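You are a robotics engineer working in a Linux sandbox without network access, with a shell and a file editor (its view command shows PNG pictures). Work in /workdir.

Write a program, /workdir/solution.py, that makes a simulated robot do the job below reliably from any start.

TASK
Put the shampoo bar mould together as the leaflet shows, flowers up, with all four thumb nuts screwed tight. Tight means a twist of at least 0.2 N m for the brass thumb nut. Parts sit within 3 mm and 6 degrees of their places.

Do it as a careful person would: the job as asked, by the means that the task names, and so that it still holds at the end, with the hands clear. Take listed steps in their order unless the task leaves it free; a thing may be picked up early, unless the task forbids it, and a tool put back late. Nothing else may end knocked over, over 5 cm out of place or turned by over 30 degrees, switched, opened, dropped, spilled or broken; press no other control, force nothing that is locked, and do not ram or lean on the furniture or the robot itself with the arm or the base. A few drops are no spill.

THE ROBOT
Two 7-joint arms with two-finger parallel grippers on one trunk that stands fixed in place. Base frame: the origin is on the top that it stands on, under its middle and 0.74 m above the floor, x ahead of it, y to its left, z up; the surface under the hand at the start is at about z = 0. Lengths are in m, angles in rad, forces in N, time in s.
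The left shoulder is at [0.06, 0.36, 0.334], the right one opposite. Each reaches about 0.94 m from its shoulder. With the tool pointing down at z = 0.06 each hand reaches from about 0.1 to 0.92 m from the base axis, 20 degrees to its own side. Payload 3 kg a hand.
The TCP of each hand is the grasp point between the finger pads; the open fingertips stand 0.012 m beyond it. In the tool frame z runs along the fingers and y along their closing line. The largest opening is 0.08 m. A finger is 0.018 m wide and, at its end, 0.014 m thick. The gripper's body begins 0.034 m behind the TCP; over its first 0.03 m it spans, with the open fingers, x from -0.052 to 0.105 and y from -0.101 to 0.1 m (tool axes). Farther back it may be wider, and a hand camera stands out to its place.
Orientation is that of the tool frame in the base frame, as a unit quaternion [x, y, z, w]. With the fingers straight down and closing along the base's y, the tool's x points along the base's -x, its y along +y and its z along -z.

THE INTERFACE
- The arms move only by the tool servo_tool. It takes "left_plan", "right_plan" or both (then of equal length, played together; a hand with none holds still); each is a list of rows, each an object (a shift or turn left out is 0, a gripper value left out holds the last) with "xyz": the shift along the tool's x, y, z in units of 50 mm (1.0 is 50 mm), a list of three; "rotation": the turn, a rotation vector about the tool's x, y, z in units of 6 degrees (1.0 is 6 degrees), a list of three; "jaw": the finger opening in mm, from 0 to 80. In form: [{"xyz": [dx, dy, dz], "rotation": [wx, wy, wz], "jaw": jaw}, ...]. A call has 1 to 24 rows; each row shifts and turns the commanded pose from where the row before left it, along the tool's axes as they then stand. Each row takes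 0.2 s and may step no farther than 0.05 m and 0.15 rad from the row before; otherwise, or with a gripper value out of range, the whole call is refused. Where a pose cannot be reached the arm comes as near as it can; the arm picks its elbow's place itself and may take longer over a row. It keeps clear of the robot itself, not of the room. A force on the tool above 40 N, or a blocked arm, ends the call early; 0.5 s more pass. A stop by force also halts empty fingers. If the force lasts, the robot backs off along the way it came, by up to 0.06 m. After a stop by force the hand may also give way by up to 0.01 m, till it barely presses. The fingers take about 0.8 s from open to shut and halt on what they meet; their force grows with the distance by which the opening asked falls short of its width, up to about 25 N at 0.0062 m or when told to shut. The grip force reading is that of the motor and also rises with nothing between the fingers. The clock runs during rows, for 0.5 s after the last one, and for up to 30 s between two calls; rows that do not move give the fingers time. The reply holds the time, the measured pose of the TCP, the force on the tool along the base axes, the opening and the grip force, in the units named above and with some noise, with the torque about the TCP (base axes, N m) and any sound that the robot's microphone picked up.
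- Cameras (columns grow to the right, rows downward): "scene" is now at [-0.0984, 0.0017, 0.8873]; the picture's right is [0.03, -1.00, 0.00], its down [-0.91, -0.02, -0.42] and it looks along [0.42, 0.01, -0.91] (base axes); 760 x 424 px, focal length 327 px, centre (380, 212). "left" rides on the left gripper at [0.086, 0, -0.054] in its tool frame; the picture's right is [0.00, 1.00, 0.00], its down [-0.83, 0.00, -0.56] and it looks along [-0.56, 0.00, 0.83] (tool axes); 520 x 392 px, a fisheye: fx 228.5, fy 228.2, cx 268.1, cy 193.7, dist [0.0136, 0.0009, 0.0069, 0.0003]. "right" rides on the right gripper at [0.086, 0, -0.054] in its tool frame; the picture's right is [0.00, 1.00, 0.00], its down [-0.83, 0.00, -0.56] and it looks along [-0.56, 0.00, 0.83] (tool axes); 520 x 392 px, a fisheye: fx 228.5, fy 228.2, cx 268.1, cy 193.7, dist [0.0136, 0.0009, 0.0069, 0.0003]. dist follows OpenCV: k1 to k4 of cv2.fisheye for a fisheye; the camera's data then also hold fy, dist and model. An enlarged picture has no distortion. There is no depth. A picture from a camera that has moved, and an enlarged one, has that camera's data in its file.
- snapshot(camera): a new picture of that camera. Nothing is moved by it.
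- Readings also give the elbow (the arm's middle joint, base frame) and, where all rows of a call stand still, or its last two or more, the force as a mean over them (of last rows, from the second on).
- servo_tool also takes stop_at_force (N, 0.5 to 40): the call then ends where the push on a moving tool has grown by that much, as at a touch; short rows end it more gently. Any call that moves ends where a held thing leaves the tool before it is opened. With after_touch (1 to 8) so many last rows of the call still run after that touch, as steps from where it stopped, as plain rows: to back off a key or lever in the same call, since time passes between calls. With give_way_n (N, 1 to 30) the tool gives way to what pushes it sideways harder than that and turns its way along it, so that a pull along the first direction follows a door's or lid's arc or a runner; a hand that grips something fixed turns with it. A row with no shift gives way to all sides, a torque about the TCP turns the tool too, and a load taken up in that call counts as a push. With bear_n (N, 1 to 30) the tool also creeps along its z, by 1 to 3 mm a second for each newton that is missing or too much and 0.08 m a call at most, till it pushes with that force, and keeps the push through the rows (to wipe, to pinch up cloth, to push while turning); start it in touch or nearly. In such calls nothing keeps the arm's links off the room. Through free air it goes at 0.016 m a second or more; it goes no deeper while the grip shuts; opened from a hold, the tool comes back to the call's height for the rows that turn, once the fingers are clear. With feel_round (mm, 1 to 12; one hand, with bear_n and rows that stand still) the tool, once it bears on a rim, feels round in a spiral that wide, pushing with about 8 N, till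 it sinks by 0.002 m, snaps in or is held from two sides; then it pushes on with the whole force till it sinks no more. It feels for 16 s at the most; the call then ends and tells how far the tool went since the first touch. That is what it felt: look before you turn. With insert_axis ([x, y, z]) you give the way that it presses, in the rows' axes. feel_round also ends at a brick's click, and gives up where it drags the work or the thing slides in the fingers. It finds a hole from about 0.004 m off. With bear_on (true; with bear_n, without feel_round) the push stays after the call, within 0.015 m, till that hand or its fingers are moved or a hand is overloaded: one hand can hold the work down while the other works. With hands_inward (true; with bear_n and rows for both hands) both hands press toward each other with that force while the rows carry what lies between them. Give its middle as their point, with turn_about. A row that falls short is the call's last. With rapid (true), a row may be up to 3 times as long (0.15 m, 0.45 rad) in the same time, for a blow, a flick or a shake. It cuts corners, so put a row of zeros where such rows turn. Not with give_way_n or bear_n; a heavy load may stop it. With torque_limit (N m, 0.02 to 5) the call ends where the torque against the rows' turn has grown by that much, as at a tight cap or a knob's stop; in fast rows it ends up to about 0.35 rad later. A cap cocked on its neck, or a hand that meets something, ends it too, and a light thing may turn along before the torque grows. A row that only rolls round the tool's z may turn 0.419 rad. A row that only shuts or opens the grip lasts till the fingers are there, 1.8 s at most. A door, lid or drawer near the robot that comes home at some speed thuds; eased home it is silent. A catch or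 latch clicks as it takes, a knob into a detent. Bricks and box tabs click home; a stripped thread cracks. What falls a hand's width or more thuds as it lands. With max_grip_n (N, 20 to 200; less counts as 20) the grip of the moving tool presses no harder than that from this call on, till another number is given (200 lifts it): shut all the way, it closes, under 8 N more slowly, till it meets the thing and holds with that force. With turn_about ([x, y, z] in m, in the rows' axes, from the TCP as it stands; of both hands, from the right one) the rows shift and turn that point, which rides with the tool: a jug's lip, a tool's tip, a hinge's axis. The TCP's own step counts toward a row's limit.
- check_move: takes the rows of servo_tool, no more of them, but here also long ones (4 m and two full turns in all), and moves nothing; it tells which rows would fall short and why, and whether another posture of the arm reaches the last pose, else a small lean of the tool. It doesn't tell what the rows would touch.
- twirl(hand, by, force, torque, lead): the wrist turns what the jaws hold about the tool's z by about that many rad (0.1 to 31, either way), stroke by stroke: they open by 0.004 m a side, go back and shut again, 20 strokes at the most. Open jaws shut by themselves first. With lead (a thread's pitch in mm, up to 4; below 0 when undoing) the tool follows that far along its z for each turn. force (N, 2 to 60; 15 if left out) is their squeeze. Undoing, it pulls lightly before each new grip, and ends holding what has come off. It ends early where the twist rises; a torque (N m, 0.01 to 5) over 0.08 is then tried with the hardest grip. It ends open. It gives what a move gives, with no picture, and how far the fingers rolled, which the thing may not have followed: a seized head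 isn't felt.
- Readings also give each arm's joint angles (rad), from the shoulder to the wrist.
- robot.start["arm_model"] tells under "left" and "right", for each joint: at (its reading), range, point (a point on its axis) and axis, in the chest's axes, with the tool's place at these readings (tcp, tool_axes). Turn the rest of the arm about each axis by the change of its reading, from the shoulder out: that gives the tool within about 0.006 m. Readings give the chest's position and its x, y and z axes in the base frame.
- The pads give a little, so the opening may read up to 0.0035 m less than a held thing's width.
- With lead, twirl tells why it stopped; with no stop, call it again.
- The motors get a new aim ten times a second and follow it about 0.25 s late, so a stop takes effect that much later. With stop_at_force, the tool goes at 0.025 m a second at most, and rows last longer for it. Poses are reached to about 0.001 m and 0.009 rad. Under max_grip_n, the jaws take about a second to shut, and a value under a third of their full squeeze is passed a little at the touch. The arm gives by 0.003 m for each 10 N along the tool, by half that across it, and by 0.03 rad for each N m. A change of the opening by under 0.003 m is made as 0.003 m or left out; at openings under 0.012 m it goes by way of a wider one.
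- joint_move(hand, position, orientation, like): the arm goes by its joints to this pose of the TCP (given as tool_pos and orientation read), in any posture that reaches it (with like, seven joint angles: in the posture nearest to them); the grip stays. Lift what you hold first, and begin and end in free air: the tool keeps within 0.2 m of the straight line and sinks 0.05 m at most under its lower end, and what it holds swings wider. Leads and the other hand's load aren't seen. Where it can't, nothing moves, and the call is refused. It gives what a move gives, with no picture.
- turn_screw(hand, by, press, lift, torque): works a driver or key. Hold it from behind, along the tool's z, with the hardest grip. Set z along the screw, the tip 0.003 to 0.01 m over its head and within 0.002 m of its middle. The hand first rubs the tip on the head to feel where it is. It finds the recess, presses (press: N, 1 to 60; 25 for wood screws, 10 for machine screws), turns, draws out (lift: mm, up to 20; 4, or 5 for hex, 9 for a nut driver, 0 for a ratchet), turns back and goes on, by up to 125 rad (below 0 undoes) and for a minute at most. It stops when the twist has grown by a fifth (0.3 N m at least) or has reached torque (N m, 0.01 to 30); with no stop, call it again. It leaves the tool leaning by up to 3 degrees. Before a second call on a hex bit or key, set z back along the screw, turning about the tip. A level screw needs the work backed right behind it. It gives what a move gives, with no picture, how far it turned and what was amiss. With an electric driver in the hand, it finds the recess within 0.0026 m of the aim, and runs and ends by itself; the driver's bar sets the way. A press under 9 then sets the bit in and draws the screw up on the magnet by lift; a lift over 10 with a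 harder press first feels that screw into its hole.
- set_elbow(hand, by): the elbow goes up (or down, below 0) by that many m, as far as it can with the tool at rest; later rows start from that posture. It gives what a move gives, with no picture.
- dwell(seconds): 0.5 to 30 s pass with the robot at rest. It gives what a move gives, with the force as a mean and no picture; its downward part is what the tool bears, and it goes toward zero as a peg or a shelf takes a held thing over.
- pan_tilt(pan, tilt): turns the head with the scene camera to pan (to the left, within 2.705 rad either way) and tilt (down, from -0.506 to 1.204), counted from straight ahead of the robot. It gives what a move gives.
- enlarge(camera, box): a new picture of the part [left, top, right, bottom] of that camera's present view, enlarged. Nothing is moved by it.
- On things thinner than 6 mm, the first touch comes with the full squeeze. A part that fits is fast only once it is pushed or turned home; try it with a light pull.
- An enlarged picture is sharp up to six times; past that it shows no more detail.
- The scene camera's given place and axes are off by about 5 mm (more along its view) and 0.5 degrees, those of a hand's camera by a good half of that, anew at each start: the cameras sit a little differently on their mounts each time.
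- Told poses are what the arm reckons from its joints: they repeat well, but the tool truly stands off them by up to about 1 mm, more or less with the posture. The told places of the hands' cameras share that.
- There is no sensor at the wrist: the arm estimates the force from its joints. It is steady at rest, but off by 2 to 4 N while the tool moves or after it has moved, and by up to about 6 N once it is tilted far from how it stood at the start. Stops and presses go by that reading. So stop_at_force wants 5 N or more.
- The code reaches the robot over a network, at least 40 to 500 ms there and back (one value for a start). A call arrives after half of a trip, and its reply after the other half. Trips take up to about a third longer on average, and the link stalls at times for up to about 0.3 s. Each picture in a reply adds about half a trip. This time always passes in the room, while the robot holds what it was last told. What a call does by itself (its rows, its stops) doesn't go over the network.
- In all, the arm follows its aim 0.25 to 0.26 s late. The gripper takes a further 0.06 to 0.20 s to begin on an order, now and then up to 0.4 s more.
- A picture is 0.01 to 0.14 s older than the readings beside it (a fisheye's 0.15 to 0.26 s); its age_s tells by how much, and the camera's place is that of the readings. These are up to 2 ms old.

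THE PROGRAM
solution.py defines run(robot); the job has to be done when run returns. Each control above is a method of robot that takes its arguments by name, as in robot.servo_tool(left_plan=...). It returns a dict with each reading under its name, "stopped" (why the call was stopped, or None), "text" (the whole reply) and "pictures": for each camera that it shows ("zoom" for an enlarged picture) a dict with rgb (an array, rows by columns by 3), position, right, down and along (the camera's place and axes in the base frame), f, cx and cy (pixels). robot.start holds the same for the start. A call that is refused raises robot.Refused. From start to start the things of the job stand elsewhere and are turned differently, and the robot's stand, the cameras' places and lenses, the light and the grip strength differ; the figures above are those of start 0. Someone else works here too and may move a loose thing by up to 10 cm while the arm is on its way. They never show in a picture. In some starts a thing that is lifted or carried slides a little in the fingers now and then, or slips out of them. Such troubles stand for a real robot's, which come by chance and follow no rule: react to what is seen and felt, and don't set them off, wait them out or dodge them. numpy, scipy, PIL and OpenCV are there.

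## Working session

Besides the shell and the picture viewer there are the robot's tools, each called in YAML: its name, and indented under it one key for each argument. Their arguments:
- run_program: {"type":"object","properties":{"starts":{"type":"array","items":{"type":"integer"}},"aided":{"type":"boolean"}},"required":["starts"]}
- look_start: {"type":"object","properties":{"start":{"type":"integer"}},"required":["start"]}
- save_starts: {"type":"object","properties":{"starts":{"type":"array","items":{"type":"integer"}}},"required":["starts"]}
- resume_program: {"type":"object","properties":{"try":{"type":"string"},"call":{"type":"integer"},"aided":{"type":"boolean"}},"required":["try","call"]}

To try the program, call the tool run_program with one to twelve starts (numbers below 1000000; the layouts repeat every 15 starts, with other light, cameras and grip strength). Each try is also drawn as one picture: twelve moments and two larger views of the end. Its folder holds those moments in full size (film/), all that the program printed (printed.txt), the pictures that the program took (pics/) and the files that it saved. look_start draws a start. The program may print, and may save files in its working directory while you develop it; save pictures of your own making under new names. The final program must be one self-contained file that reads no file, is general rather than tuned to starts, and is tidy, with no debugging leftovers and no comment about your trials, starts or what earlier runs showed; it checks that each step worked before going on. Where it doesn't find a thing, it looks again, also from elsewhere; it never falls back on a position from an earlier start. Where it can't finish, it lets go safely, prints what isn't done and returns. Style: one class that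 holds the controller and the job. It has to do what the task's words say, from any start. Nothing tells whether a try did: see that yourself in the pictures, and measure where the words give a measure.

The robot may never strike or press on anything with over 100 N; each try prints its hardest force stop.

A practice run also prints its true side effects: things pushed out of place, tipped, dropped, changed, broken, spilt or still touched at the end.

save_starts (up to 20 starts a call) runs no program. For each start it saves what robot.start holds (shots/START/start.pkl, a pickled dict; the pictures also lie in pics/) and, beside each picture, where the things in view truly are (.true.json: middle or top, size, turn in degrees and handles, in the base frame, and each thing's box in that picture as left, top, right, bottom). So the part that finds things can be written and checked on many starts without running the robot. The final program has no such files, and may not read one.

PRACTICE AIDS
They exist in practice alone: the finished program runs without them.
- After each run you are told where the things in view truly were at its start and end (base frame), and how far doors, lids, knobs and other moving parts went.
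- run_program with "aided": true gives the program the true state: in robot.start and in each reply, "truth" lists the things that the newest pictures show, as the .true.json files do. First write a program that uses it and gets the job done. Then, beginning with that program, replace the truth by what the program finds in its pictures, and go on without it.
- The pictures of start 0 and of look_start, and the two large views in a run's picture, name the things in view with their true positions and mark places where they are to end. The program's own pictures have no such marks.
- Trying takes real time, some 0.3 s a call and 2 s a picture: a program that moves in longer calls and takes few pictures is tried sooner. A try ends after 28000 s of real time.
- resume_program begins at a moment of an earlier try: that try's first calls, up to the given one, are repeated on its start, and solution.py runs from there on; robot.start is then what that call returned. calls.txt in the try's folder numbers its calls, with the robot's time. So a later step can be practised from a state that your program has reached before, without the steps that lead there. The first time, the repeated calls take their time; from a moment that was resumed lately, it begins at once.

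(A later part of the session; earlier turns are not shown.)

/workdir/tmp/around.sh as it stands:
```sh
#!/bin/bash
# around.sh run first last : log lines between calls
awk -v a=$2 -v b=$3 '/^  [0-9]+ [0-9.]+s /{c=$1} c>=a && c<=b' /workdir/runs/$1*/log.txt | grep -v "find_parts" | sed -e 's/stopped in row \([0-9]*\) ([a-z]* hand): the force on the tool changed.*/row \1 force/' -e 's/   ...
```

View /workdir/tmp/m.png

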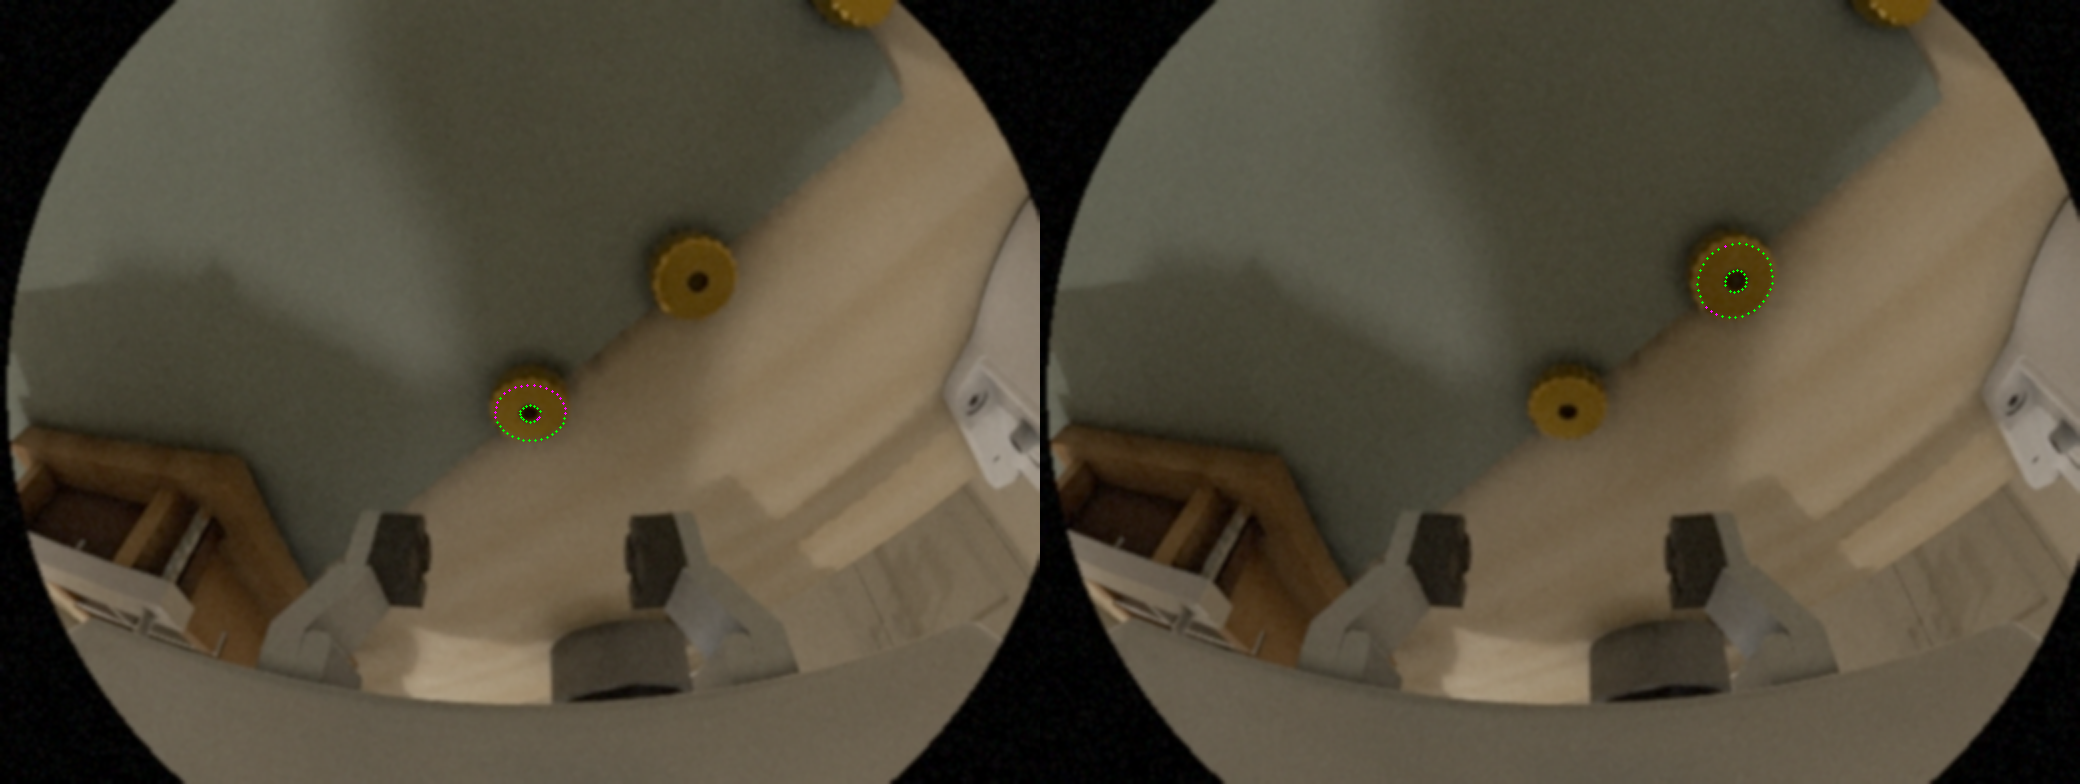

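```bash
cd /workdir; for r in "019_start141 334 337" "019_start143 48 53" "019_start143 340 344" "019_start143 438 453" "019_start143 504 521"; do echo "== $r"; W=230 tmp/around.sh $r | grep -v find_base; done
```

```text
== 019_start141 334 337
 334 456.5s joint l [ 245.2 -120.1 209.8 0.1 -0.2 0.1] w 34.0 F [ 0.3 0.9 -0.7] T [-0.1, -0.08, -0.01] 
 335 458.1s servo l [ 245.3 -119.4 83.1 0. -0.1 0. ] w 48.0 F [ 0. -0.3 -0.4] T [-0.02, -0.17, 0.0] 
 fit#262 v102 measure_loose thumb nut [ 245.7 -120.5 8.2 -0. 0. 0. ] d [ 0.1 -0.6 0. 0. 0. -0. ] sup 0.64 sure 0.44 n 47 truth-est [ 0.3 0.5 -0.2] yaw -90.0 tilt 0
MISHAP the thumb nut isn't where it was [([0.209, -0.064, 0.015], -67.0, 0), ([0.246, -0.12, 0.015], -90.0, 0), ([0.154, -0.183, 0.007], -39.0, 0), ([0.247, -0.323, 0.007], -64.0, 0)]
 337 459.6s servo l [ 245.7 -119.2 209.8 0.1 -0.1 -0. ] w 48.0 F [-1. 0. 0.2] T [-0.02, -0.18, 0.03] 
== 019_start143 48 53
 48 72.9s servo r [305.4 23.2 210.4 89.8 -0.1 -0.1] w 57.3 F [-0.8 0.5 0.3] T [0.09, 0.07, -0.05] 
 49 76.2s joint r [ 533.6 -385.8 598.7 2.5 4.5 8.9] w 57.3 F [ 0.4 -0.7 1.1] T [0.07, 0.05, -0.06] 
 50 79.2s joint l [ 428.2 -246.9 210.1 0.1 0.1 -0.2] w 80.0 F [1.1 0.4 0.9] T [0.09, 0.18, -0.09] 
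 51 81.7s servo l [ 427.5 -247.3 85.4 0.1 0. -0.2] w 61.0 F [ 1.4 -0.3 0.7] T [0.2, 0.16, -0.16] 
 fit#46 v21 measure_loose flower plate [ 433.3 -251.4 8.2 -12. 0.1 -0.1] d [ 5.4 -3.6 0. -0.1 0.1 -12. ] sup 0.36 sure 0.27 n 168 truth-est [-21.3 54.4 -0. ] yaw 0.0 tilt 0
MISHAP the flower plate isn't where it was [([0.306, 0.011, 0.033], 90.0, 0), ([0.412, -0.197, 0.013], -12.0, 0)]
 53 83.3s servo l [ 427.8 -247.3 211.1 0.1 0. -0.2] w 61.0 F [ 1.1 -0.5 0.6] T [0.34, 0.1, -0.08] 
== 019_start143 340 344
 340 523.5s servo l [256.1 108. 210.6 22. 0.1 0. ] w 33.8 F [ 0.5 0.2 -0.5] T [0.1, -0.08, -0.01] 
 341 526.4s joint l [ 250. -291.4 209.2 -90.1 0.1 0.1] w 33.8 F [1.2 1.7 0.4] T [0.0, 0.14, -0.04] 
 342 528.1s servo l [ 250.1 -291. 82.3 -90. 0. 0.2] w 47.8 F [-0.5 1.2 0.7] T [-0.07, -0.03, -0.14] 
 fit#254 v104 measure_loose thumb nut [ 249.1 -291.2 8.2 0. -0. 0. ] d [-1. -0.1 0. 0. -0. 0. ] sup 0.54 sure 0.40 n 46 truth-est [-0.1 -0.8 -0.2] yaw -83.0 tilt 0
 fit#255 v104 measure_loose thumb nut [ 249. -291.2 8.2 0. -0. 0. ] d [-0.1 -0. 0. 0. -0. -0. ] sup 0.55 sure 0.41 n 46 truth-est [-0. -0.8 -0.2] yaw -83.0 tilt 0
MISHAP the thumb nut isn't where it was [([0.088, -0.1, 0.007], 100.0, 0), ([0.256, 0.108, 0.095], 48.0, 0), ([0.199, -0.378, 0.009], -9.0, 16), ([0.249, -0.292, 0.015], -83.0, 0)]
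 344 529.7s servo l [ 249.4 -291.1 210.4 -90. 0. 0.2] w 47.8 F [ 0.4 0.3 -0.9] T [0.14, 0.01, -0.1] 
== 019_start143 438 453
 438 713.5s servo l [256.2 108.4 210.5 177.6 -0.2 -0.1] w 39.3 F [-1.4 1.3 -0.9] T [0.06, -0.19, -0.06] 
 439 715.9s joint l [ 329.5 0.1 299.4 -121.2 -0.1 0.1] w 39.3 F [-1.4 2. -0.3] T [-0.08, -0.26, -0.12] 
 440 718.3s joint l [115.5 -89. 209.9 -89.8 0.2 0.2] w 39.3 F [-1. 0.8 -0.4] T [0.06, -0.17, -0.07] 
 441 720.7s servo l [ 87.5 -100.5 74.5 -89.8 0.2 0.1] w 48.3 F [-0.5 1.4 1. ] T [0.14, -0.18, -0.03] 
 fit#292 v132 measure_loose thumb nut [ 87.5 -99.8 0. 0. -0. 0. ] d [-0.5 0.5 0. 0. -0. -0. ] sup 0.50 sure 0.37 n 47 truth-est [ 0.5 -0.2 -0. ] yaw -80.0 tilt 0
 fit#293 v132 measure_loose thumb nut [ 87.5 -99.8 0. 0. -0. 0. ] d [-0. -0. 0. 0. -0. 0.] sup 0.52 sure 0.38 n 47 truth-est [ 0.5 -0.2 -0. ] yaw -80.0 tilt 0
MISHAP the thumb nut isn't where it was [([0.088, -0.1, 0.007], 100.0, 0), ([0.257, 0.108, 0.093], -3.0, 0), ([0.199, -0.378, 0.009], -9.0, 15), ([0.409, 0.109, 0.093], 165.0, 0)]
 443 722.5s servo l [115.5 -88.5 210.1 -89.8 -0. 0.2] w 48.3 F [-1.7 1.5 -1.5] T [-0.01, -0.22, -0.16] 
 444 725.9s joint l [533.4 387.4 598.9 -2.3 4.3 -8.7] w 48.3 F [-0.6 0.3 0. ] T [0.09, -0.13, -0.06] 
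SURVEY missing []
 thumb nut [ 88. -100.3 0. 0. -0. -0. ] truth-est [-0. 0.3 -0. ] yaw -80.0 tilt 0
 thumb nut [ 201.8 -378.4 4.1 0.5 -21.4 -1.6] truth-est [-0.2 0.3 -1.7] yaw -9.5 tilt 15
TAKE thumb nut [ 88. -100.3 0. 0. -0. -0. ] left grip [ 0. 0. 14.5 -90. 0. 0. ] roll 0 cost 4.5 open 40/40 drop 0.0 goal [257.9 -92.3 85.3 -89.8 0.2 0.2]
 450 732.0s joint l [115.6 -88.8 209.5 -90.2 0.2 0.1] w 48.3 F [-0.4 1.6 -0.1] T [0.03, -0.23, -0.12] 
 451 734.5s servo l [ 87.9 -100.5 74. -90.2 -0. -0.2] w 48.3 F [-0.7 1.1 0.2] T [0.03, -0.17, -0.05] 
 fit#300 v137 measure_loose thumb nut [ 87.7 -99.4 0. 0. 0. 0. ] d [-0.4 0.9 0. 0. 0. 0. ] sup 0.55 sure 0.43 n 47 truth-est [ 0.3 -0.6 -0. ] yaw -80.0 tilt 0
 fit#301 v137 measure_loose thumb nut [ 87.4 -99.4 0. 0. 0. 0. ] d [-0.2 0. 0. 0. -0. -0. ] sup 0.51 sure 0.40 n 47 truth-est [ 0.6 -0.6 -0. ] yaw -80.0 tilt 0
MISHAP the thumb nut isn't where it was [([0.088, -0.1, 0.007], 100.0, 0), ([0.257, 0.108, 0.093], -3.0, 0), ([0.199, -0.378, 0.009], -9.0, 15), ([0.409, 0.109, 0.093], 165.0, 0)]
 453 736.3s servo l [115.8 -89. 210.2 -90. -0.1 -0.1] w 48.3 F [-1.7 0.5 -1.4] T [0.21, -0.24, -0.07] 
== 019_start143 504 521
 505 843.8s servo l [ 206.1 -373.5 50.1 -167. -14.7 4.9] w 40.0 F [-2.1 1.4 1.6] T [0.02, -0.22, -0.01] 
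 fit#332 v153 measure_loose thumb nut [ 200.7 -378.1 -0. -0.6 -0. -0. ] d [ 0.8 0.4 -0. -0. -0. 0. ] sup 0.41 sure 0.33 n 46 truth-est [-1.7 0. 2. ] yaw -9.4 tilt 15
 fit#333 v153 measure_loose thumb nut [ 202.8 -378.3 5.3 -1.8 -31.7 3.1] d [-0.2 0.2 0.7 2.3 -5.6 0.3] sup 0.74 sure 0.58 n 36 truth-est [-0.1 0.5 -2.2] yaw -8.2 tilt 15
 507 845.2s servo l [ 205. -374.1 50.4 -168. -14.2 5. ] w 40.0 F [-2.3 1.2 1.5] T [0.09, -0.29, 0.02] 
 fit#334 v154 measure_loose thumb nut [ 200.5 -378.8 -0. -1.8 0. -0. ] d [ 1.4 -0.2 -0. -0. 0. -0. ] sup 0.41 sure 0.32 n 46 truth-est [-1.5 0.8 2. ] yaw -8.2 tilt 15
 fit#335 v154 measure_loose thumb nut [ 201.1 -378.5 4.8 -2.4 -24.2 1.8] d [-1. -0. 0.3 0.9 0.6 -0.1] sup 0.51 sure 0.38 n 24 truth-est [ 0.8 0.6 -2.1] yaw -7.6 tilt 15
 fit#336 v154 measure_loose thumb nut [ 201. -378.5 4.7 -2.4 -24.2 1.8] d [-0.1 -0. 0. 0. 0. 0. ] sup 0.52 sure 0.39 n 24 truth-est [ 0.9 0.6 -2.1] yaw -7.6 tilt 15
MISHAP the thumb nut isn't where it was [([0.258, -0.093, 0.095], 124.0, 0), ([0.256, 0.107, 0.093], -2.0, 0), ([0.199, -0.378, 0.009], -10.0, 15), ([0.408, 0.108, 0.093], 166.0, 0)]
 509 847.1s servo l [ 225.2 -316.5 208.9 -167.9 -14.2 5.1] w 40.0 F [-1. -0.5 -0.2] T [0.17, -0.14, -0.01] 
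 510 850.2s joint l [532.8 387.5 598.9 -2.3 4.3 -9. ] w 40.0 F [-0.8 1.2 -0.3] T [0.04, -0.12, -0.08] 
SURVEY missing []
 thumb nut [ 201.8 -378.5 4.2 0.5 -21.5 -1.8] truth-est [-0.2 0.3 -1.7] yaw -10.5 tilt 15
TAKE thumb nut [ 201.8 -378.5 4.2 0.5 -21.5 -1.8] left grip [ 8.2 2.2 19.8 -165. -45. 0. ] roll 0 cost 14.8 open 40/40 drop 0.0 goal [237.3 209.6 12.1 -44.9 -21.5 -1.8]
 516 859.0s joint l [ 233.2 -335.1 209.6 -169.4 -24.5 7.6] w 40.0 F [-0.8 1.8 1.3] T [-0.01, -0.14, 0.03] 
 517 860.7s servo l [ 225.2 -363.8 79.5 -169.3 -24.5 7.6] w 48.1 F [-2.2 0.9 1.5] T [0.09, -0.23, 0.05] 
 fit#343 v159 measure_loose thumb nut [ 195.5 -377.5 0. 0.5 -0. 0. ] d [-3.7 0.8 0. 0. -0. 0. ] sup 0.47 sure 0.44 n 39 truth-est [ 3.5 -0.5 2. ] yaw -10.5 tilt 15
 fit#344 v159 measure_loose thumb nut [ 202.9 -377.9 4.8 -0.7 -30.4 3.6] d [ 0.7 0.4 0.3 3.3 -5.3 0.5] sup 0.78 sure 0.60 n 31 truth-est [-0.3 0.3 -1.8] yaw -9.3 tilt 15
 519 862.9s servo l [ 205.5 -373.7 50.1 -167. -14.8 4.4] w 40.0 F [-0.6 1.6 1.8] T [-0.03, -0.15, -0.03] 
 fit#345 v160 measure_loose thumb nut [ 200.8 -378.4 -0.1 -0.7 -0. -0. ] d [ 1.5 -0.1 -0.1 -0. -0. -0. ] sup 0.39 sure 0.29 n 46 truth-est [-1.8 0.4 2.1] yaw -9.3 tilt 15
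 fit#346 v160 measure_loose thumb nut [ 202.1 -378.5 4.8 -1.8 -26.9 2.9] d [-0.2 -0.2 0.3 2.2 -1.7 0.1] sup 0.52 sure 0.31 n 17 truth-est [ 0.1 0.7 -2. ] yaw -8.2 tilt 15
 fit#347 v160 measure_loose thumb nut [ 202.8 -378.5 5.1 -1.8 -26.9 2.9] d [ 0.8 -0. -0. 0. 0. 0. ] sup 0.54 sure 0.11 n 7 truth-est [-0.7 0.8 -2.4] yaw -8.2 tilt 15
MISHAP the thumb nut isn't where it was [([0.258, -0.093, 0.095], 124.0, 0), ([0.256, 0.107, 0.093], -2.0, 0), ([0.199, -0.378, 0.009], -10.0, 15), ([0.408, 0.108, 0.093], 166.0, 0)]
 521 864.9s servo l [ 225. -316.7 209.7 -167. -14.7 4.5] w 40.0 F [-1.7 0.4 0.6] T [0.19, -0.17, -0.11] 
```

```bash
cd /workdir; W=230 tmp/around.sh 019_start143 521 602 | grep -v find_base
```

```text
 521 864.9s servo l [ 225. -316.7 209.7 -167. -14.7 4.5] w 40.0 F [-1.7 0.4 0.6] T [0.19, -0.17, -0.11] 
 522 868.2s joint l [533.4 387.3 598.6 -2.3 4.5 -8.9] w 40.0 F [-0.4 0.5 1.4] T [0.11, -0.04, -0.15] 
SURVEY missing []
 thumb nut [ 201.7 -378.6 4.2 0.6 -21.5 -2.1] truth-est [-0.2 0.3 -1.7] yaw -10.6 tilt 15
TAKE thumb nut [ 201.7 -378.6 4.2 0.6 -21.5 -2.1] left grip [ 6. 6. 17.3 45. 45. 0. ] roll -9 cost 13.0 open 40/40 drop 0.0 goal [237.3 209.6 8.1 0.1 -0. -0. ]
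 528 876.4s joint l [ 238.2 -290.6 209.9 33.4 29.4 -10. ] w 40.0 F [0.7 1.5 0.8] T [-0.02, 0.1, -0.04] 
 529 878.0s servo l [ 218.9 -347.2 73.8 33.5 29.4 -9.9] w 48.1 F [-0.9 1. 1.8] T [0.06, 0.06, 0.01] 
 fit#354 v165 measure_loose thumb nut [ 197.7 -378.9 0. 0.6 -0. -0. ] d [-1.4 -0.5 0. -0. -0. -0. ] sup 0.52 sure 0.52 n 49 truth-est [1.3 0.9 2. ] yaw -10.6 tilt 15
 fit#355 v165 measure_loose thumb nut [ 202.5 -379. 4.6 0.7 -21.3 -1.1] d [ 0.4 -0.6 0.2 -0.8 3.7 -0.2] sup 0.54 sure 0.49 n 49 truth-est [-1. 0.9 -2.2] yaw -10.7 tilt 15
 fit#356 v165 measure_loose thumb nut [ 197.7 -378.9 0.1 0.6 -0. -0. ] d [ 0. 0. 0. -0. -0. -0.] sup 0.54 sure 0.53 n 49 truth-est [1.3 0.9 1.9] yaw -10.6 tilt 15
TAKE thumb nut [ 197.7 -378.9 0.1 0.6 -0. -0. ] left grip [ 6. 3.4 22.5 30. 35. 0. ] roll 9 cost 13.3 open 40/40 drop 0.0 goal [237.3 209.6 8.1 0.1 -0. -0. ]
 531 881.4s servo l [ 237.5 -289.8 209.3 33.5 29.3 -10.1] w 48.1 F [-0.8 0.3 1. ] T [-0.01, 0.0, 0.06] 
 532 883.4s joint l [330. 0.4 299.5 23.2 0. -0.2] w 48.1 F [-1.5 0.6 0.5] T [0.17, -0.25, 0.0] 
 533 885.5s joint l [ 236.6 -321.8 210.1 30.7 34.8 -8.9] w 48.1 F [0.4 1.9 1.7] T [0.02, 0.05, -0.01] 
 534 887.2s servo l [ 228.3 -349.8 71. 30.5 34.9 -9. ] w 48.1 F [-0.4 1.7 1.2] T [-0.03, 0.05, -0.06] 
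 fit#357 v166 measure_loose thumb nut [ 197.7 -378.9 0.1 0.6 -0. -0. ] d [-0.1 -0. 0.1 -0. -0. 0. ] sup 0.73 sure 0.72 n 45 truth-est [1.3 0.9 1.9] yaw -10.6 tilt 15
 fit#358 v166 measure_loose thumb nut [ 201.9 -378.8 4.4 0.6 -18. -1. ] d [ 1.4 0. 0.2 -0.8 5.2 -0.2] sup 0.65 sure 0.64 n 50 truth-est [-0.7 0.7 -2. ] yaw -10.6 tilt 15
 536 888.8s servo l [ 215.7 -363.8 46.8 30.5 34.8 -8.9] w 40.0 F [-1.6 2.3 1.1] T [0.03, -0.14, 0.11] 
 | left hand out of reach, approached as far as the arm can: row 3 (row 3: the arm would meet the robot's body; short by 0.004 m and 0.0 rad)
 fit#359 v167 measure_loose thumb nut [ 198.2 -378.6 0.1 0.6 -0. -0. ] d [ 0.6 0.3 0.1 -0. -0. 0. ] sup 0.53 sure 0.45 n 48 truth-est [0.8 0.6 1.9] yaw -10.6 tilt 15
 fit#360 v167 measure_loose thumb nut [ 202.1 -379. 4.7 0.8 -19.9 -0.9] d [ 1.7 -0.1 0.5 -0.6 3.2 -0.1] sup 0.65 sure 0.60 n 49 truth-est [-0.8 0.9 -2.3] yaw -10.8 tilt 15
TAKE thumb nut [ 202.1 -379. 4.7 0.8 -19.9 -0.9] left grip [ 6. 6. 17.3 45. 45. 0. ] roll -9 cost 11.9 open 40/40 drop 0.0 goal [237.3 209.6 8.1 0.1 -0. -0. ]
 538 892.6s servo l [ 233.9 -305.4 212.4 30.7 34.8 -9. ] w 40.0 F [-0.6 1.2 0.1] T [0.03, -0.05, 0.03] 
 539 894.6s joint l [329.9 0.1 299.8 23.4 0.1 0.1] w 40.0 F [-0.6 1. 0.2] T [0.01, -0.12, -0.1] 
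 540 896.6s joint l [ 239.9 -291.6 210.1 35.3 29.9 -8. ] w 40.0 F [0. 1.5 1.8] T [0.05, 0.1, 0.1] 
 541 898.3s servo l [ 221.1 -348.8 74.3 35.1 29.9 -8. ] w 48.1 F [-0.7 0.3 1.2] T [0.18, -0.02, -0.14] 
 fit#361 v168 measure_loose thumb nut [ 197.9 -379. 0.1 0.8 -0. -0. ] d [-1.9 0. 0.1 -0. -0. 0. ] sup 0.50 sure 0.47 n 47 truth-est [1.1 1. 1.9] yaw -10.8 tilt 15
 fit#362 v168 measure_loose thumb nut [ 202.7 -379.1 4.8 1. -21.3 -1.3] d [-0.1 -0.1 0.2 -0.8 4.5 -0.3] sup 0.52 sure 0.47 n 50 truth-est [-1.1 1. -2.4] yaw -11.0 tilt 15
 fit#363 v168 measure_loose thumb nut [ 197.8 -378.9 0.1 0.8 -0. -0. ] d [-0.1 0. 0. -0. -0. -0. ] sup 0.46 sure 0.43 n 47 truth-est [1.2 0.9 1.9] yaw -10.8 tilt 15
TAKE thumb nut [ 197.9 -379. 0.1 0.8 -0. -0. ] left grip [ 6. 3.4 22.5 30. 35. 0. ] roll 9 cost 13.3 open 40/40 drop 0.0 goal [237.3 209.6 8.1 0.1 -0. -0. ]
 543 901.9s servo l [ 239.4 -291.3 209.7 35.1 29.9 -8.1] w 48.1 F [-1.2 0.4 1.2] T [-0.04, -0.11, -0.13] 
 544 903.9s joint l [329.5 0.7 299.4 23.5 0. -0.2] w 48.1 F [-1.1 0.2 -0.2] T [0.19, -0.16, -0.01] 
 545 906.2s joint l [ 236.2 -321.2 209.3 30.7 34.9 -9.2] w 48.1 F [0. 1.5 2.1] T [0.12, 0.08, -0.04] 
 546 907.9s servo l [ 228.3 -350.1 70.6 30.6 34.9 -9.3] w 48.1 F [-0.4 0.7 1.7] T [0.14, 0.0, 0.03] 
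 fit#364 v169 measure_loose thumb nut [ 197.9 -379.1 0.1 0.8 -0. -0. ] d [ 0. -0.2 0.1 -0. -0. 0. ] sup 0.75 sure 0.74 n 46 truth-est [1.1 1.1 1.9] yaw -10.8 tilt 15
 fit#365 v169 measure_loose thumb nut [ 202.2 -378.8 4.3 0.7 -18.5 -0.4] d [ 1.5 0.1 0.1 -0.1 4.8 -0.2] sup 0.71 sure 0.70 n 48 truth-est [-0.9 0.8 -1.9] yaw -10.7 tilt 15
 548 909.5s servo l [ 215.6 -363.2 46.5 30.6 34.9 -9.3] w 40.0 F [0.2 0.5 2.5] T [0.0, -0.02, -0.04] 
 | left hand out of reach, approached as far as the arm can: row 3 (row 3: the arm would meet the robot's body; short by 0.004 m and 0.0 rad)
 fit#366 v170 measure_loose thumb nut [ 198.1 -378.7 0.1 0.8 -0. -0. ] d [ 0.2 0.4 0.1 -0. -0. 0. ] sup 0.54 sure 0.49 n 47 truth-est [0.9 0.7 1.9] yaw -10.8 tilt 15
 fit#367 v170 measure_loose thumb nut [ 201.5 -379. 4.8 1. -18.3 -0.9] d [ 0.8 0.1 0.6 -0.5 5.1 -0. ] sup 0.62 sure 0.57 n 50 truth-est [-0.3 0.9 -2.4] yaw -11.0 tilt 15
TAKE thumb nut [ 201.5 -379. 4.8 1. -18.3 -0.9] left grip [ 8.5 0. 17.3 0. 45. 0. ] roll 0 cost 11.1 open 40/40 drop 0.0 goal [237.3 209.6 8.1 45.1 0. -0. ]
 550 913.5s servo l [ 233.3 -305.5 212.3 30.7 34.9 -9.3] w 40.0 F [0.4 0.3 1.4] T [0.14, 0.04, -0.15] 
 551 915.6s joint l [329.7 0.4 300. 14.2 0.1 -0.2] w 40.0 F [-1.5 -0.1 0.2] T [0.18, -0.14, -0.04] 
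 552 918.2s joint l [ 246.5 -319.7 209.7 0.5 26.6 -0.7] w 40.0 F [-1.3 2. 1.3] T [-0.04, -0.26, 0.09] 
 553 920.0s servo l [ 230.7 -377.5 76.4 0.4 26.7 -1. ] w 48.1 F [-0.8 0.8 0.9] T [0.0, -0.06, 0.08] 
 fit#368 v171 measure_loose thumb nut [ 197.9 -379.2 0. 1. -0. -0. ] d [-1.4 -0.3 0. -0. -0. 0. ] sup 0.70 sure 0.66 n 43 truth-est [1.1 1.2 2. ] yaw -11.0 tilt 15
 fit#369 v171 measure_loose thumb nut [ 202.4 -379.2 4.6 1.2 -22.4 -0.9] d [ 0.2 -0.3 0.2 -0.5 2.8 -0.1] sup 0.78 sure 0.75 n 49 truth-est [-0.8 1.1 -2.1] yaw -11.2 tilt 15
TAKE thumb nut [ 202.4 -379.2 4.6 1.2 -22.4 -0.9] left grip [ 8.2 2.2 17.3 -165. -45. 0. ] roll 0 cost 13.7 open 40/40 drop 0.0 goal [237.3 209.6 12.2 -44.9 -22.4 -1. ]
 555 924.0s servo l [ 246.1 -319.6 209.2 0.5 26.7 -1.1] w 48.1 F [-1.5 1.2 0.4] T [0.06, -0.15, 0.07] 
 556 926.9s joint l [329.7 -0.2 299.5 -76.9 0. 0. ] w 48.1 F [-1.1 -0.4 -0.5] T [0.26, -0.22, -0.06] 
 557 929.7s joint l [ 233. -335.8 210. -167.9 -23.3 6.9] w 48.1 F [0.1 2.2 2.1] T [-0.12, -0.04, 0.15] 
 558 931.4s servo l [ 224.7 -364.8 77.9 -167.8 -23.4 6.9] w 48.1 F [-0.7 1.1 0.1] T [-0.09, 0.05, 0.07] 
 fit#370 v172 measure_loose thumb nut [ 195.3 -377.8 0. 1.2 -0. 0. ] d [-4.4 1.5 0. 0. -0. -0. ] sup 0.46 sure 0.43 n 39 truth-est [ 3.7 -0.2 2. ] yaw -11.2 tilt 15
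 fit#371 v172 measure_loose thumb nut [ 203. -378.8 4.9 -0.2 -30.5 4. ] d [ 0.2 0.4 0.3 4. -4.8 0.7] sup 0.79 sure 0.65 n 31 truth-est [-0.4 1.2 -1.9] yaw -9.8 tilt 15
 560 933.6s servo l [ 206.4 -374.7 48.5 -166.4 -14.3 4.3] w 40.0 F [-0.6 1.9 1.9] T [-0.09, -0.12, 0.02] 
 fit#372 v173 measure_loose thumb nut [ 195.1 -378.1 0.2 -0.2 -0.1 0. ] d [-4.4 1.1 0.2 0. -0.1 -0. ] sup 0.38 sure 0.37 n 45 truth-est [3.9 0.2 1.8] yaw -9.8 tilt 15
 fit#373 v173 measure_loose thumb nut [ 202.6 -378.9 5. -2. -31. 4.4] d [ 0.2 0.3 0.5 3.7 -5.6 0.2] sup 0.72 sure 0.55 n 36 truth-est [ 0. 1.3 -2. ] yaw -8.0 tilt 15
 562 935.5s servo l [ 204.2 -376.5 38.2 -166.9 -14.3 4.3] w 40.0 F [-0.8 2.4 1.7] T [-0.08, -0.13, 0.11] {saf: 8} 
 | left hand out of reach, approached as far as the arm can: row 4 (row 4: the arm would meet the robot's body; short by 0.004 m and 0.0 rad)
MISHAP the hand was held up on its way [([0.258, -0.093, 0.095], 124.0, 0), ([0.256, 0.107, 0.093], -2.0, 0), ([0.199, -0.378, 0.009], -10.0, 15), ([0.408, 0.108, 0.093], 166.0, 0)]
 563 937.2s servo l [ 222.9 -318.9 209.8 -166.9 -14.3 4.3] w 40.0 F [-0.3 0.2 -0.2] T [0.05, -0.1, -0.06] 
 564 940.4s joint l [533.1 387.1 598.3 -2.1 4.3 -9. ] w 40.0 F [-0.3 0.4 0.7] T [0.06, -0.07, -0.05] 
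SURVEY missing []
 thumb nut [ 201.7 -378.4 4.1 0.4 -21.3 -1.5] truth-est [-0.2 0.2 -1.7] yaw -10.4 tilt 15
TAKE thumb nut [ 201.7 -378.4 4.1 0.4 -21.3 -1.5] left grip [ 6. 6. 17.3 45. 45. 0. ] roll -9 cost 12.9 open 40/40 drop 0.0 goal [237.3 209.6 8.1 0.1 -0. -0. ]
 570 948.6s joint l [ 238.5 -290.7 209.4 34.3 29.3 -9.3] w 40.0 F [-1. 0.9 2. ] T [0.07, -0.07, 0.1] 
 571 950.3s servo l [ 219.6 -347.8 73.5 33.8 29.2 -9.4] w 48.1 F [-2.1 0.5 2. ] T [0.03, -0.08, -0.06] 
 fit#380 v178 measure_loose thumb nut [ 197.4 -378.8 0.1 0.4 -0. -0. ] d [-1.7 -0.6 0.1 -0. -0. 0. ] sup 0.50 sure 0.47 n 48 truth-est [1.6 0.8 1.9] yaw -10.4 tilt 15
 fit#381 v178 measure_loose thumb nut [ 202.6 -379.1 4.7 0.6 -21.5 -1.1] d [ 0.5 -0.9 0.3 -0.9 3.6 -0.3] sup 0.51 sure 0.45 n 49 truth-est [-1. 1. -2.2] yaw -10.6 tilt 15
 fit#382 v178 measure_loose thumb nut [ 197.4 -378.8 0.1 0.4 -0. -0. ] d [-0.1 0. 0. -0. -0. -0. ] sup 0.52 sure 0.52 n 48 truth-est [1.6 0.8 1.9] yaw -10.4 tilt 15
TAKE thumb nut [ 197.4 -378.8 0.1 0.4 -0. -0. ] right grip [ 8.5 0. 22.3 0. 45. 0. ] roll 9 cost 14.9 open 40/40 drop 0.0 goal [237.3 209.6 8.1 45.1 0. -0. ]
 573 953.9s servo l [ 237.8 -290.3 209.7 33.9 29.2 -9.5] w 48.1 F [-1. 0.4 0.2] T [0.12, 0.03, -0.03] 
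 574 956.8s joint l [532.5 387.3 598.1 -2.2 4.3 -8.9] w 48.1 F [-1. 1.3 0.5] T [-0.04, -0.07, -0.07] 
 575 960.6s joint r [ 247.6 -369.1 209.9 0.6 44.9 -8.7] w 57.3 F [-0.4 -1. 2. ] T [0.13, -0.2, -0.23] 
 576 962.2s servo r [ 247.4 -369.7 64.3 0.1 45. -9.3] w 48.3 F [-0.3 -0.6 1.4] T [0.12, -0.14, -0.16] 
 fit#383 v179 measure_loose thumb nut [ 197.4 -378.7 0. 0.4 -0. -0. ] d [-0. 0.1 0. -0. -0. -0. ] sup 0.76 sure 0.75 n 48 truth-est [1.6 0.7 2. ] yaw -10.4 tilt 15
 fit#384 v179 measure_loose thumb nut [ 201.6 -378.5 4.2 0.8 -16.8 -1.2] d [ 1.4 0.3 0.1 -1. 6.1 -0. ] sup 0.77 sure 0.73 n 48 truth-est [-0.5 0.4 -1.9] yaw -10.8 tilt 15
 578 964.1s servo r [ 223.4 -374.7 39.6 0.2 44.9 -9.2] w 40.3 F [-0.6 -1.1 1.6] T [0.11, -0.3, -0.04] 
 fit#385 v180 measure_loose thumb nut [ 197.2 -378.2 0.1 0.4 0. -0. ] d [-0.1 0.5 0.1 -0. 0. 0. ] sup 0.79 sure 0.74 n 47 truth-est [1.8 0.2 1.9] yaw -10.4 tilt 15
 fit#386 v180 measure_loose thumb nut [ 201.1 -378.7 4.4 1.1 -16. -2.8] d [ 1.1 0. 0.3 -2.5 6.9 -0.2] sup 0.84 sure 0.83 n 50 truth-est [-0.2 0.4 -2.1] yaw -11.1 tilt 15
TAKE thumb nut [ 201.1 -378.7 4.4 1.1 -16. -2.8] left grip [ 7.3 4.2 17.3 30. 45. -0. ] roll 0 cost 10.9 open 40/40 drop 0.0 goal [237.3 209.6 8.1 0.1 -0. -0. ]
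 580 967.7s servo r [ 223.3 -375. 210.2 0.2 44.6 -9.2] w 40.3 F [ 0.5 -0.7 0.3] T [0.0, -0.07, -0.26] 
 581 970.8s joint r [ 533.8 -386.2 598.6 2.6 4.5 8.8] w 40.3 F [-1. -0.1 0.3] T [-0.06, -0.1, -0.15] 
 582 973.5s joint l [ 234.8 -321.7 210. 23.4 31.6 -11.9] w 48.1 F [-0.4 0.5 1.7] T [0.15, 0.02, -0.09] 
 583 975.2s servo l [ 227. -350.1 72.5 23.3 31.6 -12. ] w 48.1 F [-1.2 1.5 2.1] T [0.08, -0.09, 0.0] 
 fit#387 v181 measure_loose thumb nut [ 197.6 -378.9 0. 1.1 -0. -0. ] d [-1.6 -0.5 0. -0. -0. 0. ] sup 0.63 sure 0.61 n 49 truth-est [1.4 0.9 2. ] yaw -11.1 tilt 15
 fit#388 v181 measure_loose thumb nut [ 202.8 -378.8 4.6 1.1 -21.2 -1.1] d [ 0.6 -0.5 0.1 -0.5 3.8 -0.3] sup 0.65 sure 0.61 n 51 truth-est [-1.3 0.7 -2.1] yaw -11.1 tilt 15
TAKE thumb nut [ 197.6 -378.9 0. 1.1 -0. -0. ] right grip [ 8.2 -2.2 22.3 -15. 45. 0. ] roll -9 cost 15.0 open 40/40 drop 0.0 goal [237.3 209.6 8.1 45.1 0. -0. ]
 585 978.5s servo l [ 234.9 -321.1 210.1 23.3 31.6 -12.1] w 48.1 F [0.3 0.6 0.5] T [0.0, 0.2, -0.15] 
 586 981.4s joint l [533.7 386.8 598.4 -2.5 4.5 -8.8] w 48.1 F [-0.7 0.2 1.2] T [0.11, -0.08, -0.11] 
 587 984.4s joint r [ 243.8 -399.7 210. -13.6 44.8 9.4] w 40.3 F [0.7 0. 0.1] T [-0.04, -0.2, -0.14] 
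 588 986.0s servo r [ 244.1 -400. 64.2 -13.7 45.1 9.2] w 48.3 F [ 0.1 -0.2 0.7] T [-0.13, -0.22, -0.13] 
 fit#389 v182 measure_loose thumb nut [ 197. -377.9 -0. 1.1 -0. 0. ] d [-0.6 1. -0. 0. -0. -0. ] sup 0.78 sure 0.68 n 48 truth-est [ 2. -0.1 2. ] yaw -11.1 tilt 15
 fit#390 v182 measure_loose thumb nut [ 200.9 -378.4 4.4 0.7 -14.7 1.9] d [0.6 0.5 0.3 2.2 8.4 0.3] sup 0.75 sure 0.64 n 49 truth-est [-0.2 0.7 -2.2] yaw -10.7 tilt 15
 590 987.9s servo r [ 221.2 -387.7 39.6 -13.7 45. 9.2] w 40.3 F [ 1.4 -0.4 0.5] T [0.09, -0.08, 0.0] 
 fit#391 v183 measure_loose thumb nut [ 197. -377.8 0.1 1.1 0. 0. ] d [-0. 0.1 0.1 0. 0. -0. ] sup 0.78 sure 0.73 n 43 truth-est [ 2. -0.2 1.9] yaw -11.1 tilt 15
 fit#392 v183 measure_loose thumb nut [ 200.6 -377.7 4.8 0.7 -15.2 1.7] d [0.8 0.2 0.7 2. 7.6 0.2] sup 0.78 sure 0.74 n 50 truth-est [ 0.3 -0.1 -2.6] yaw -10.7 tilt 15
TAKE thumb nut [ 200.6 -377.7 4.8 0.7 -15.2 1.7] left grip [ 7.3 4.2 17.3 30. 45. -0. ] roll 0 cost 10.8 open 40/40 drop 0.0 goal [237.3 209.6 8.1 0.1 -0. -0. ]
 592 991.9s servo r [ 221.4 -388. 210. -13.8 44.9 9.2] w 40.3 F [ 0.1 -0.7 -0.5] T [-0.01, -0.15, -0.12] 
 593 995.0s joint r [ 533.5 -386.2 598.4 2.7 4.5 8.9] w 40.3 F [-0.5 -1.2 0.9] T [0.11, -0.12, -0.12] 
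 594 997.7s joint l [ 243.3 -296.2 210.1 26.5 30.6 -7.3] w 48.1 F [1.2 1.6 1.5] T [-0.08, 0.12, -0.03] 
 595 999.4s servo l [ 226.8 -353.7 74.6 26.4 30.7 -7.2] w 48.1 F [-1. 0.7 1.2] T [-0.1, -0.09, -0.08] 
 fit#393 v184 measure_loose thumb nut [ 198.1 -378.8 0.1 0.7 -0. -0. ] d [-0.6 -0.9 0.1 -0. -0. 0. ] sup 0.69 sure 0.67 n 43 truth-est [0.9 0.8 1.9] yaw -10.7 tilt 15
 fit#394 v184 measure_loose thumb nut [ 202.5 -378.7 4.5 0.7 -20.4 -0.5] d [ 0.9 -0.8 0.2 -0.3 4.1 -0.1] sup 0.60 sure 0.59 n 50 truth-est [-1.1 0.7 -2.1] yaw -10.7 tilt 15
TAKE thumb nut [ 198.1 -378.8 0.1 0.7 -0. -0. ] right grip [ 8.2 2.2 22.3 15. 45. -0. ] roll 0 cost 14.3 open 40/40 drop 0.0 goal [237.3 209.6 8.1 45.1 0. -0. ]
 597 1002.9s servo l [ 244. -296.3 210.1 26.5 30.6 -7.4] w 48.1 F [-2. 0.2 1. ] T [0.06, -0.11, 0.05] 
 598 1006.4s joint l [533.5 385.4 598.2 -2.2 4.4 -8.7] w 48.1 F [-0.6 1.5 0.2] T [0.0, -0.09, -0.08] 
 599 1009.4s joint r [ 246.9 -365.3 209.6 15.6 44.8 0.1] w 40.3 F [ 0.8 -0.5 1.8] T [0.07, -0.2, -0.11] 
 600 1011.1s servo r [ 246.5 -364.7 64.6 15.6 44.9 0.1] w 48.3 F [-0.1 -0.9 3. ] T [0.14, -0.25, -0.06] 
 fit#395 v185 measure_loose thumb nut [ 197.6 -378.3 0.1 0.7 0. 0. ] d [-0.5 0.5 0.1 0. 0. -0. ] sup 0.82 sure 0.79 n 48 truth-est [1.4 0.3 1.9] yaw -10.7 tilt 15
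 fit#396 v185 measure_loose thumb nut [ 201.7 -378.3 4.3 0.5 -17.5 -0.3] d [ 0.8 0.5 0.1 -0.1 6.1 -0.2] sup 0.80 sure 0.75 n 47 truth-est [-0.6 0.2 -2. ] yaw -10.5 tilt 15
MISHAP there is no room to grip the thumb nut [([0.258, -0.093, 0.095], 124.0, 0), ([0.256, 0.107, 0.093], -2.0, 0), ([0.199, -0.378, 0.009], -10.0, 15), ([0.408, 0.108, 0.093], 166.0, 0)]
 602 1013.0s servo r [ 247. -364.5 209.9 15.7 44.5 0.1] w 48.3 F [-0.1 -1. 0.7] T [0.08, -0.06, -0.22] 
```

```bash
cd /workdir; grep -l check_move *.py tmp/*.py 2>/dev/null; grep -rh "check_move" runs/*/calls.txt | head -3 | cut -c1-300; grep -rh "would meet" runs/*/log.txt | sed 's/[0-9.]\+/N/g' | sort | uniq -c | sort -rn | head; cat tmp/x4.py; cat tmp/nutlog.py; cat tmp/ed.py; ls runs | head -30
```

```text
90 102.5 s check_move
17 26.5 s check_move
18 26.7 s check_move
     13       | right hand out of reach, approached as far as the arm can: row N (row N: the arm would meet the robot's body; short by N m and N rad)
      6       | left hand out of reach, approached as far as the arm can: row N (row N: the arm would meet the robot's body; short by N m and N rad)

def tell(job, tag, hand):
    job.look(hand)
    c = job.tool(hand)[:3, 3]
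    n = min(truths("thumb nut"), key=lambda x: np.linalg.norm(x["centre"] - c), default=None)
    b = min(truths("clamp bar"), key=lambda x: np.linalg.norm(x["centre"] - c), default=None)
    if n and b: log("##", "%s t %.0f nut %s %s %s bar %s %s base %s" % (tag, job.reading["time"], n["centre"], n["yaw"], n["foot_top_z"], b["tilt"], b["foot_top_z"], [x["yaw"] for x in truths("base")]))

class NutLogged(Logged):
    twirls = 1
    def meets_twist(self, sweep):
        met = super().meets_twist(sweep)
        tell(self, "met" if met else "free", sweep.hand)
        return met
    def tighten(self, sweep, seat):
        tell(self, "before", sweep.hand)
        super().tighten(sweep, seat)
        hand = sweep.hand
        if self.twirls > 0 and (seat is SEATS[11] or seat is SEATS[13]):
            self.twirls -= 1
            self.servo(hand, roll_rows(5, 0.415))
            try:
                self.call("twirl", hand=hand, by=1.5, force=25, torque=0.5, lead=1)
            except RuntimeError: pass
            self.arms[hand].aim = self.tool(hand)
            tell(self, "twirled", hand)
Job = NutLogged
def main(robot):
    job = revive(robot, BLOB)
    def work():
        hand, seat = "right", SEATS[11]
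        job.measure_fitting(hand, 2)
        goal = inverse(job.base) @ job.tool(hand) @ job.held.pose
        goal = seat.pose @ frame(yaw=heading(goal))
        def proud():
            return job.proud(seat, job.tool(hand) @ job.held.pose) / MM
        def off():
            return ((job.tool(hand) @ job.held.pose)[:2, 3] - (job.base @ seat.pose)[:2, 3]) / MM
        for dx, dy in [(0, 0), (1.2, 0), (-1.2, 0), (0, 1.2), (0, -1.2)]:
            put = job.line_up(hand, seat, goal)
            aside = np.array([dx, dy, 0]) * MM
            job.reach(hand, shifted(put.ready, aside - 3 * MM * UP))
            job.slide(hand, shifted(put.tool, aside - MM * UP), step=0.005, stop_at_force=9)
            ok = job.has_entered(hand, seat)
            log("## PUSH", dx, dy, ok, "proud %.1f" % proud(), "off", off())
            if not ok:
                ok = job.rock_in(hand, seat)
                log("##   ROCK", ok, "proud %.1f" % proud(), "off", off())
            job.slide(hand, shifted(job.arms[hand].aim, (put.ready - job.tool(hand))[2, 3] * UP), step=0.01, stop_at_force=15)
        job.fill(seat)
        job.screw(seat, True)
    return job, work

def tell(job, tag, hand):
    job.look(hand)
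    c = job.tool(hand)[:3, 3]
    n = min(truths("thumb nut"), key=lambda x: np.linalg.norm(x["centre"] - c), default=None)
    b = min(truths("clamp bar"), key=lambda x: np.linalg.norm(x["centre"] - c), default=None)
    if n and b: log("##", "%s t %.0f nut %s %s %s bar %s %s base %s" % (tag, job.reading["time"], n["centre"], n["yaw"], n["foot_top_z"], b["tilt"], b["foot_top_z"], [x["yaw"] for x in truths("base")]))

class NutLogged(Logged):
    twirls = 1
    def meets_twist(self, sweep):
        met = super().meets_twist(sweep)
        tell(self, "met" if met else "free", sweep.hand)
        return met
    def tighten(self, sweep, seat):
        tell(self, "before", sweep.hand)
        super().tighten(sweep, seat)
        hand = sweep.hand
        if self.twirls > 0 and (seat is SEATS[11] or seat is SEATS[13]):
            self.twirls -= 1
            self.servo(hand, roll_rows(5, 0.415))
            try:
                self.call("twirl", hand=hand, by=1.5, force=25, torque=0.5, lead=1)
            except RuntimeError: pass
            self.arms[hand].aim = self.tool(hand)
            tell(self, "twirled", hand)
Job = NutLogged
def sub(f,a,b):
    s=open(f).read(); assert s.count(a)==1,(f,a,s.count(a)); open(f,'w').write(s.replace(a,b))
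M='/workdir/src/m_job.py'
002_start1
003_start0
004_start12
005_start12
007_start12
008_start12
009_start12
010_start12
011_start1
012_start1
012_start16
012_start31
013_start0
013_start1
013_start13
013_start16
013_start2
013_start3
013_start5
013_start9
014_start106
014_start107
014_start108
014_start109
014_start111
014_start112
014_start113
014_start114
014_start115
014_start116
```

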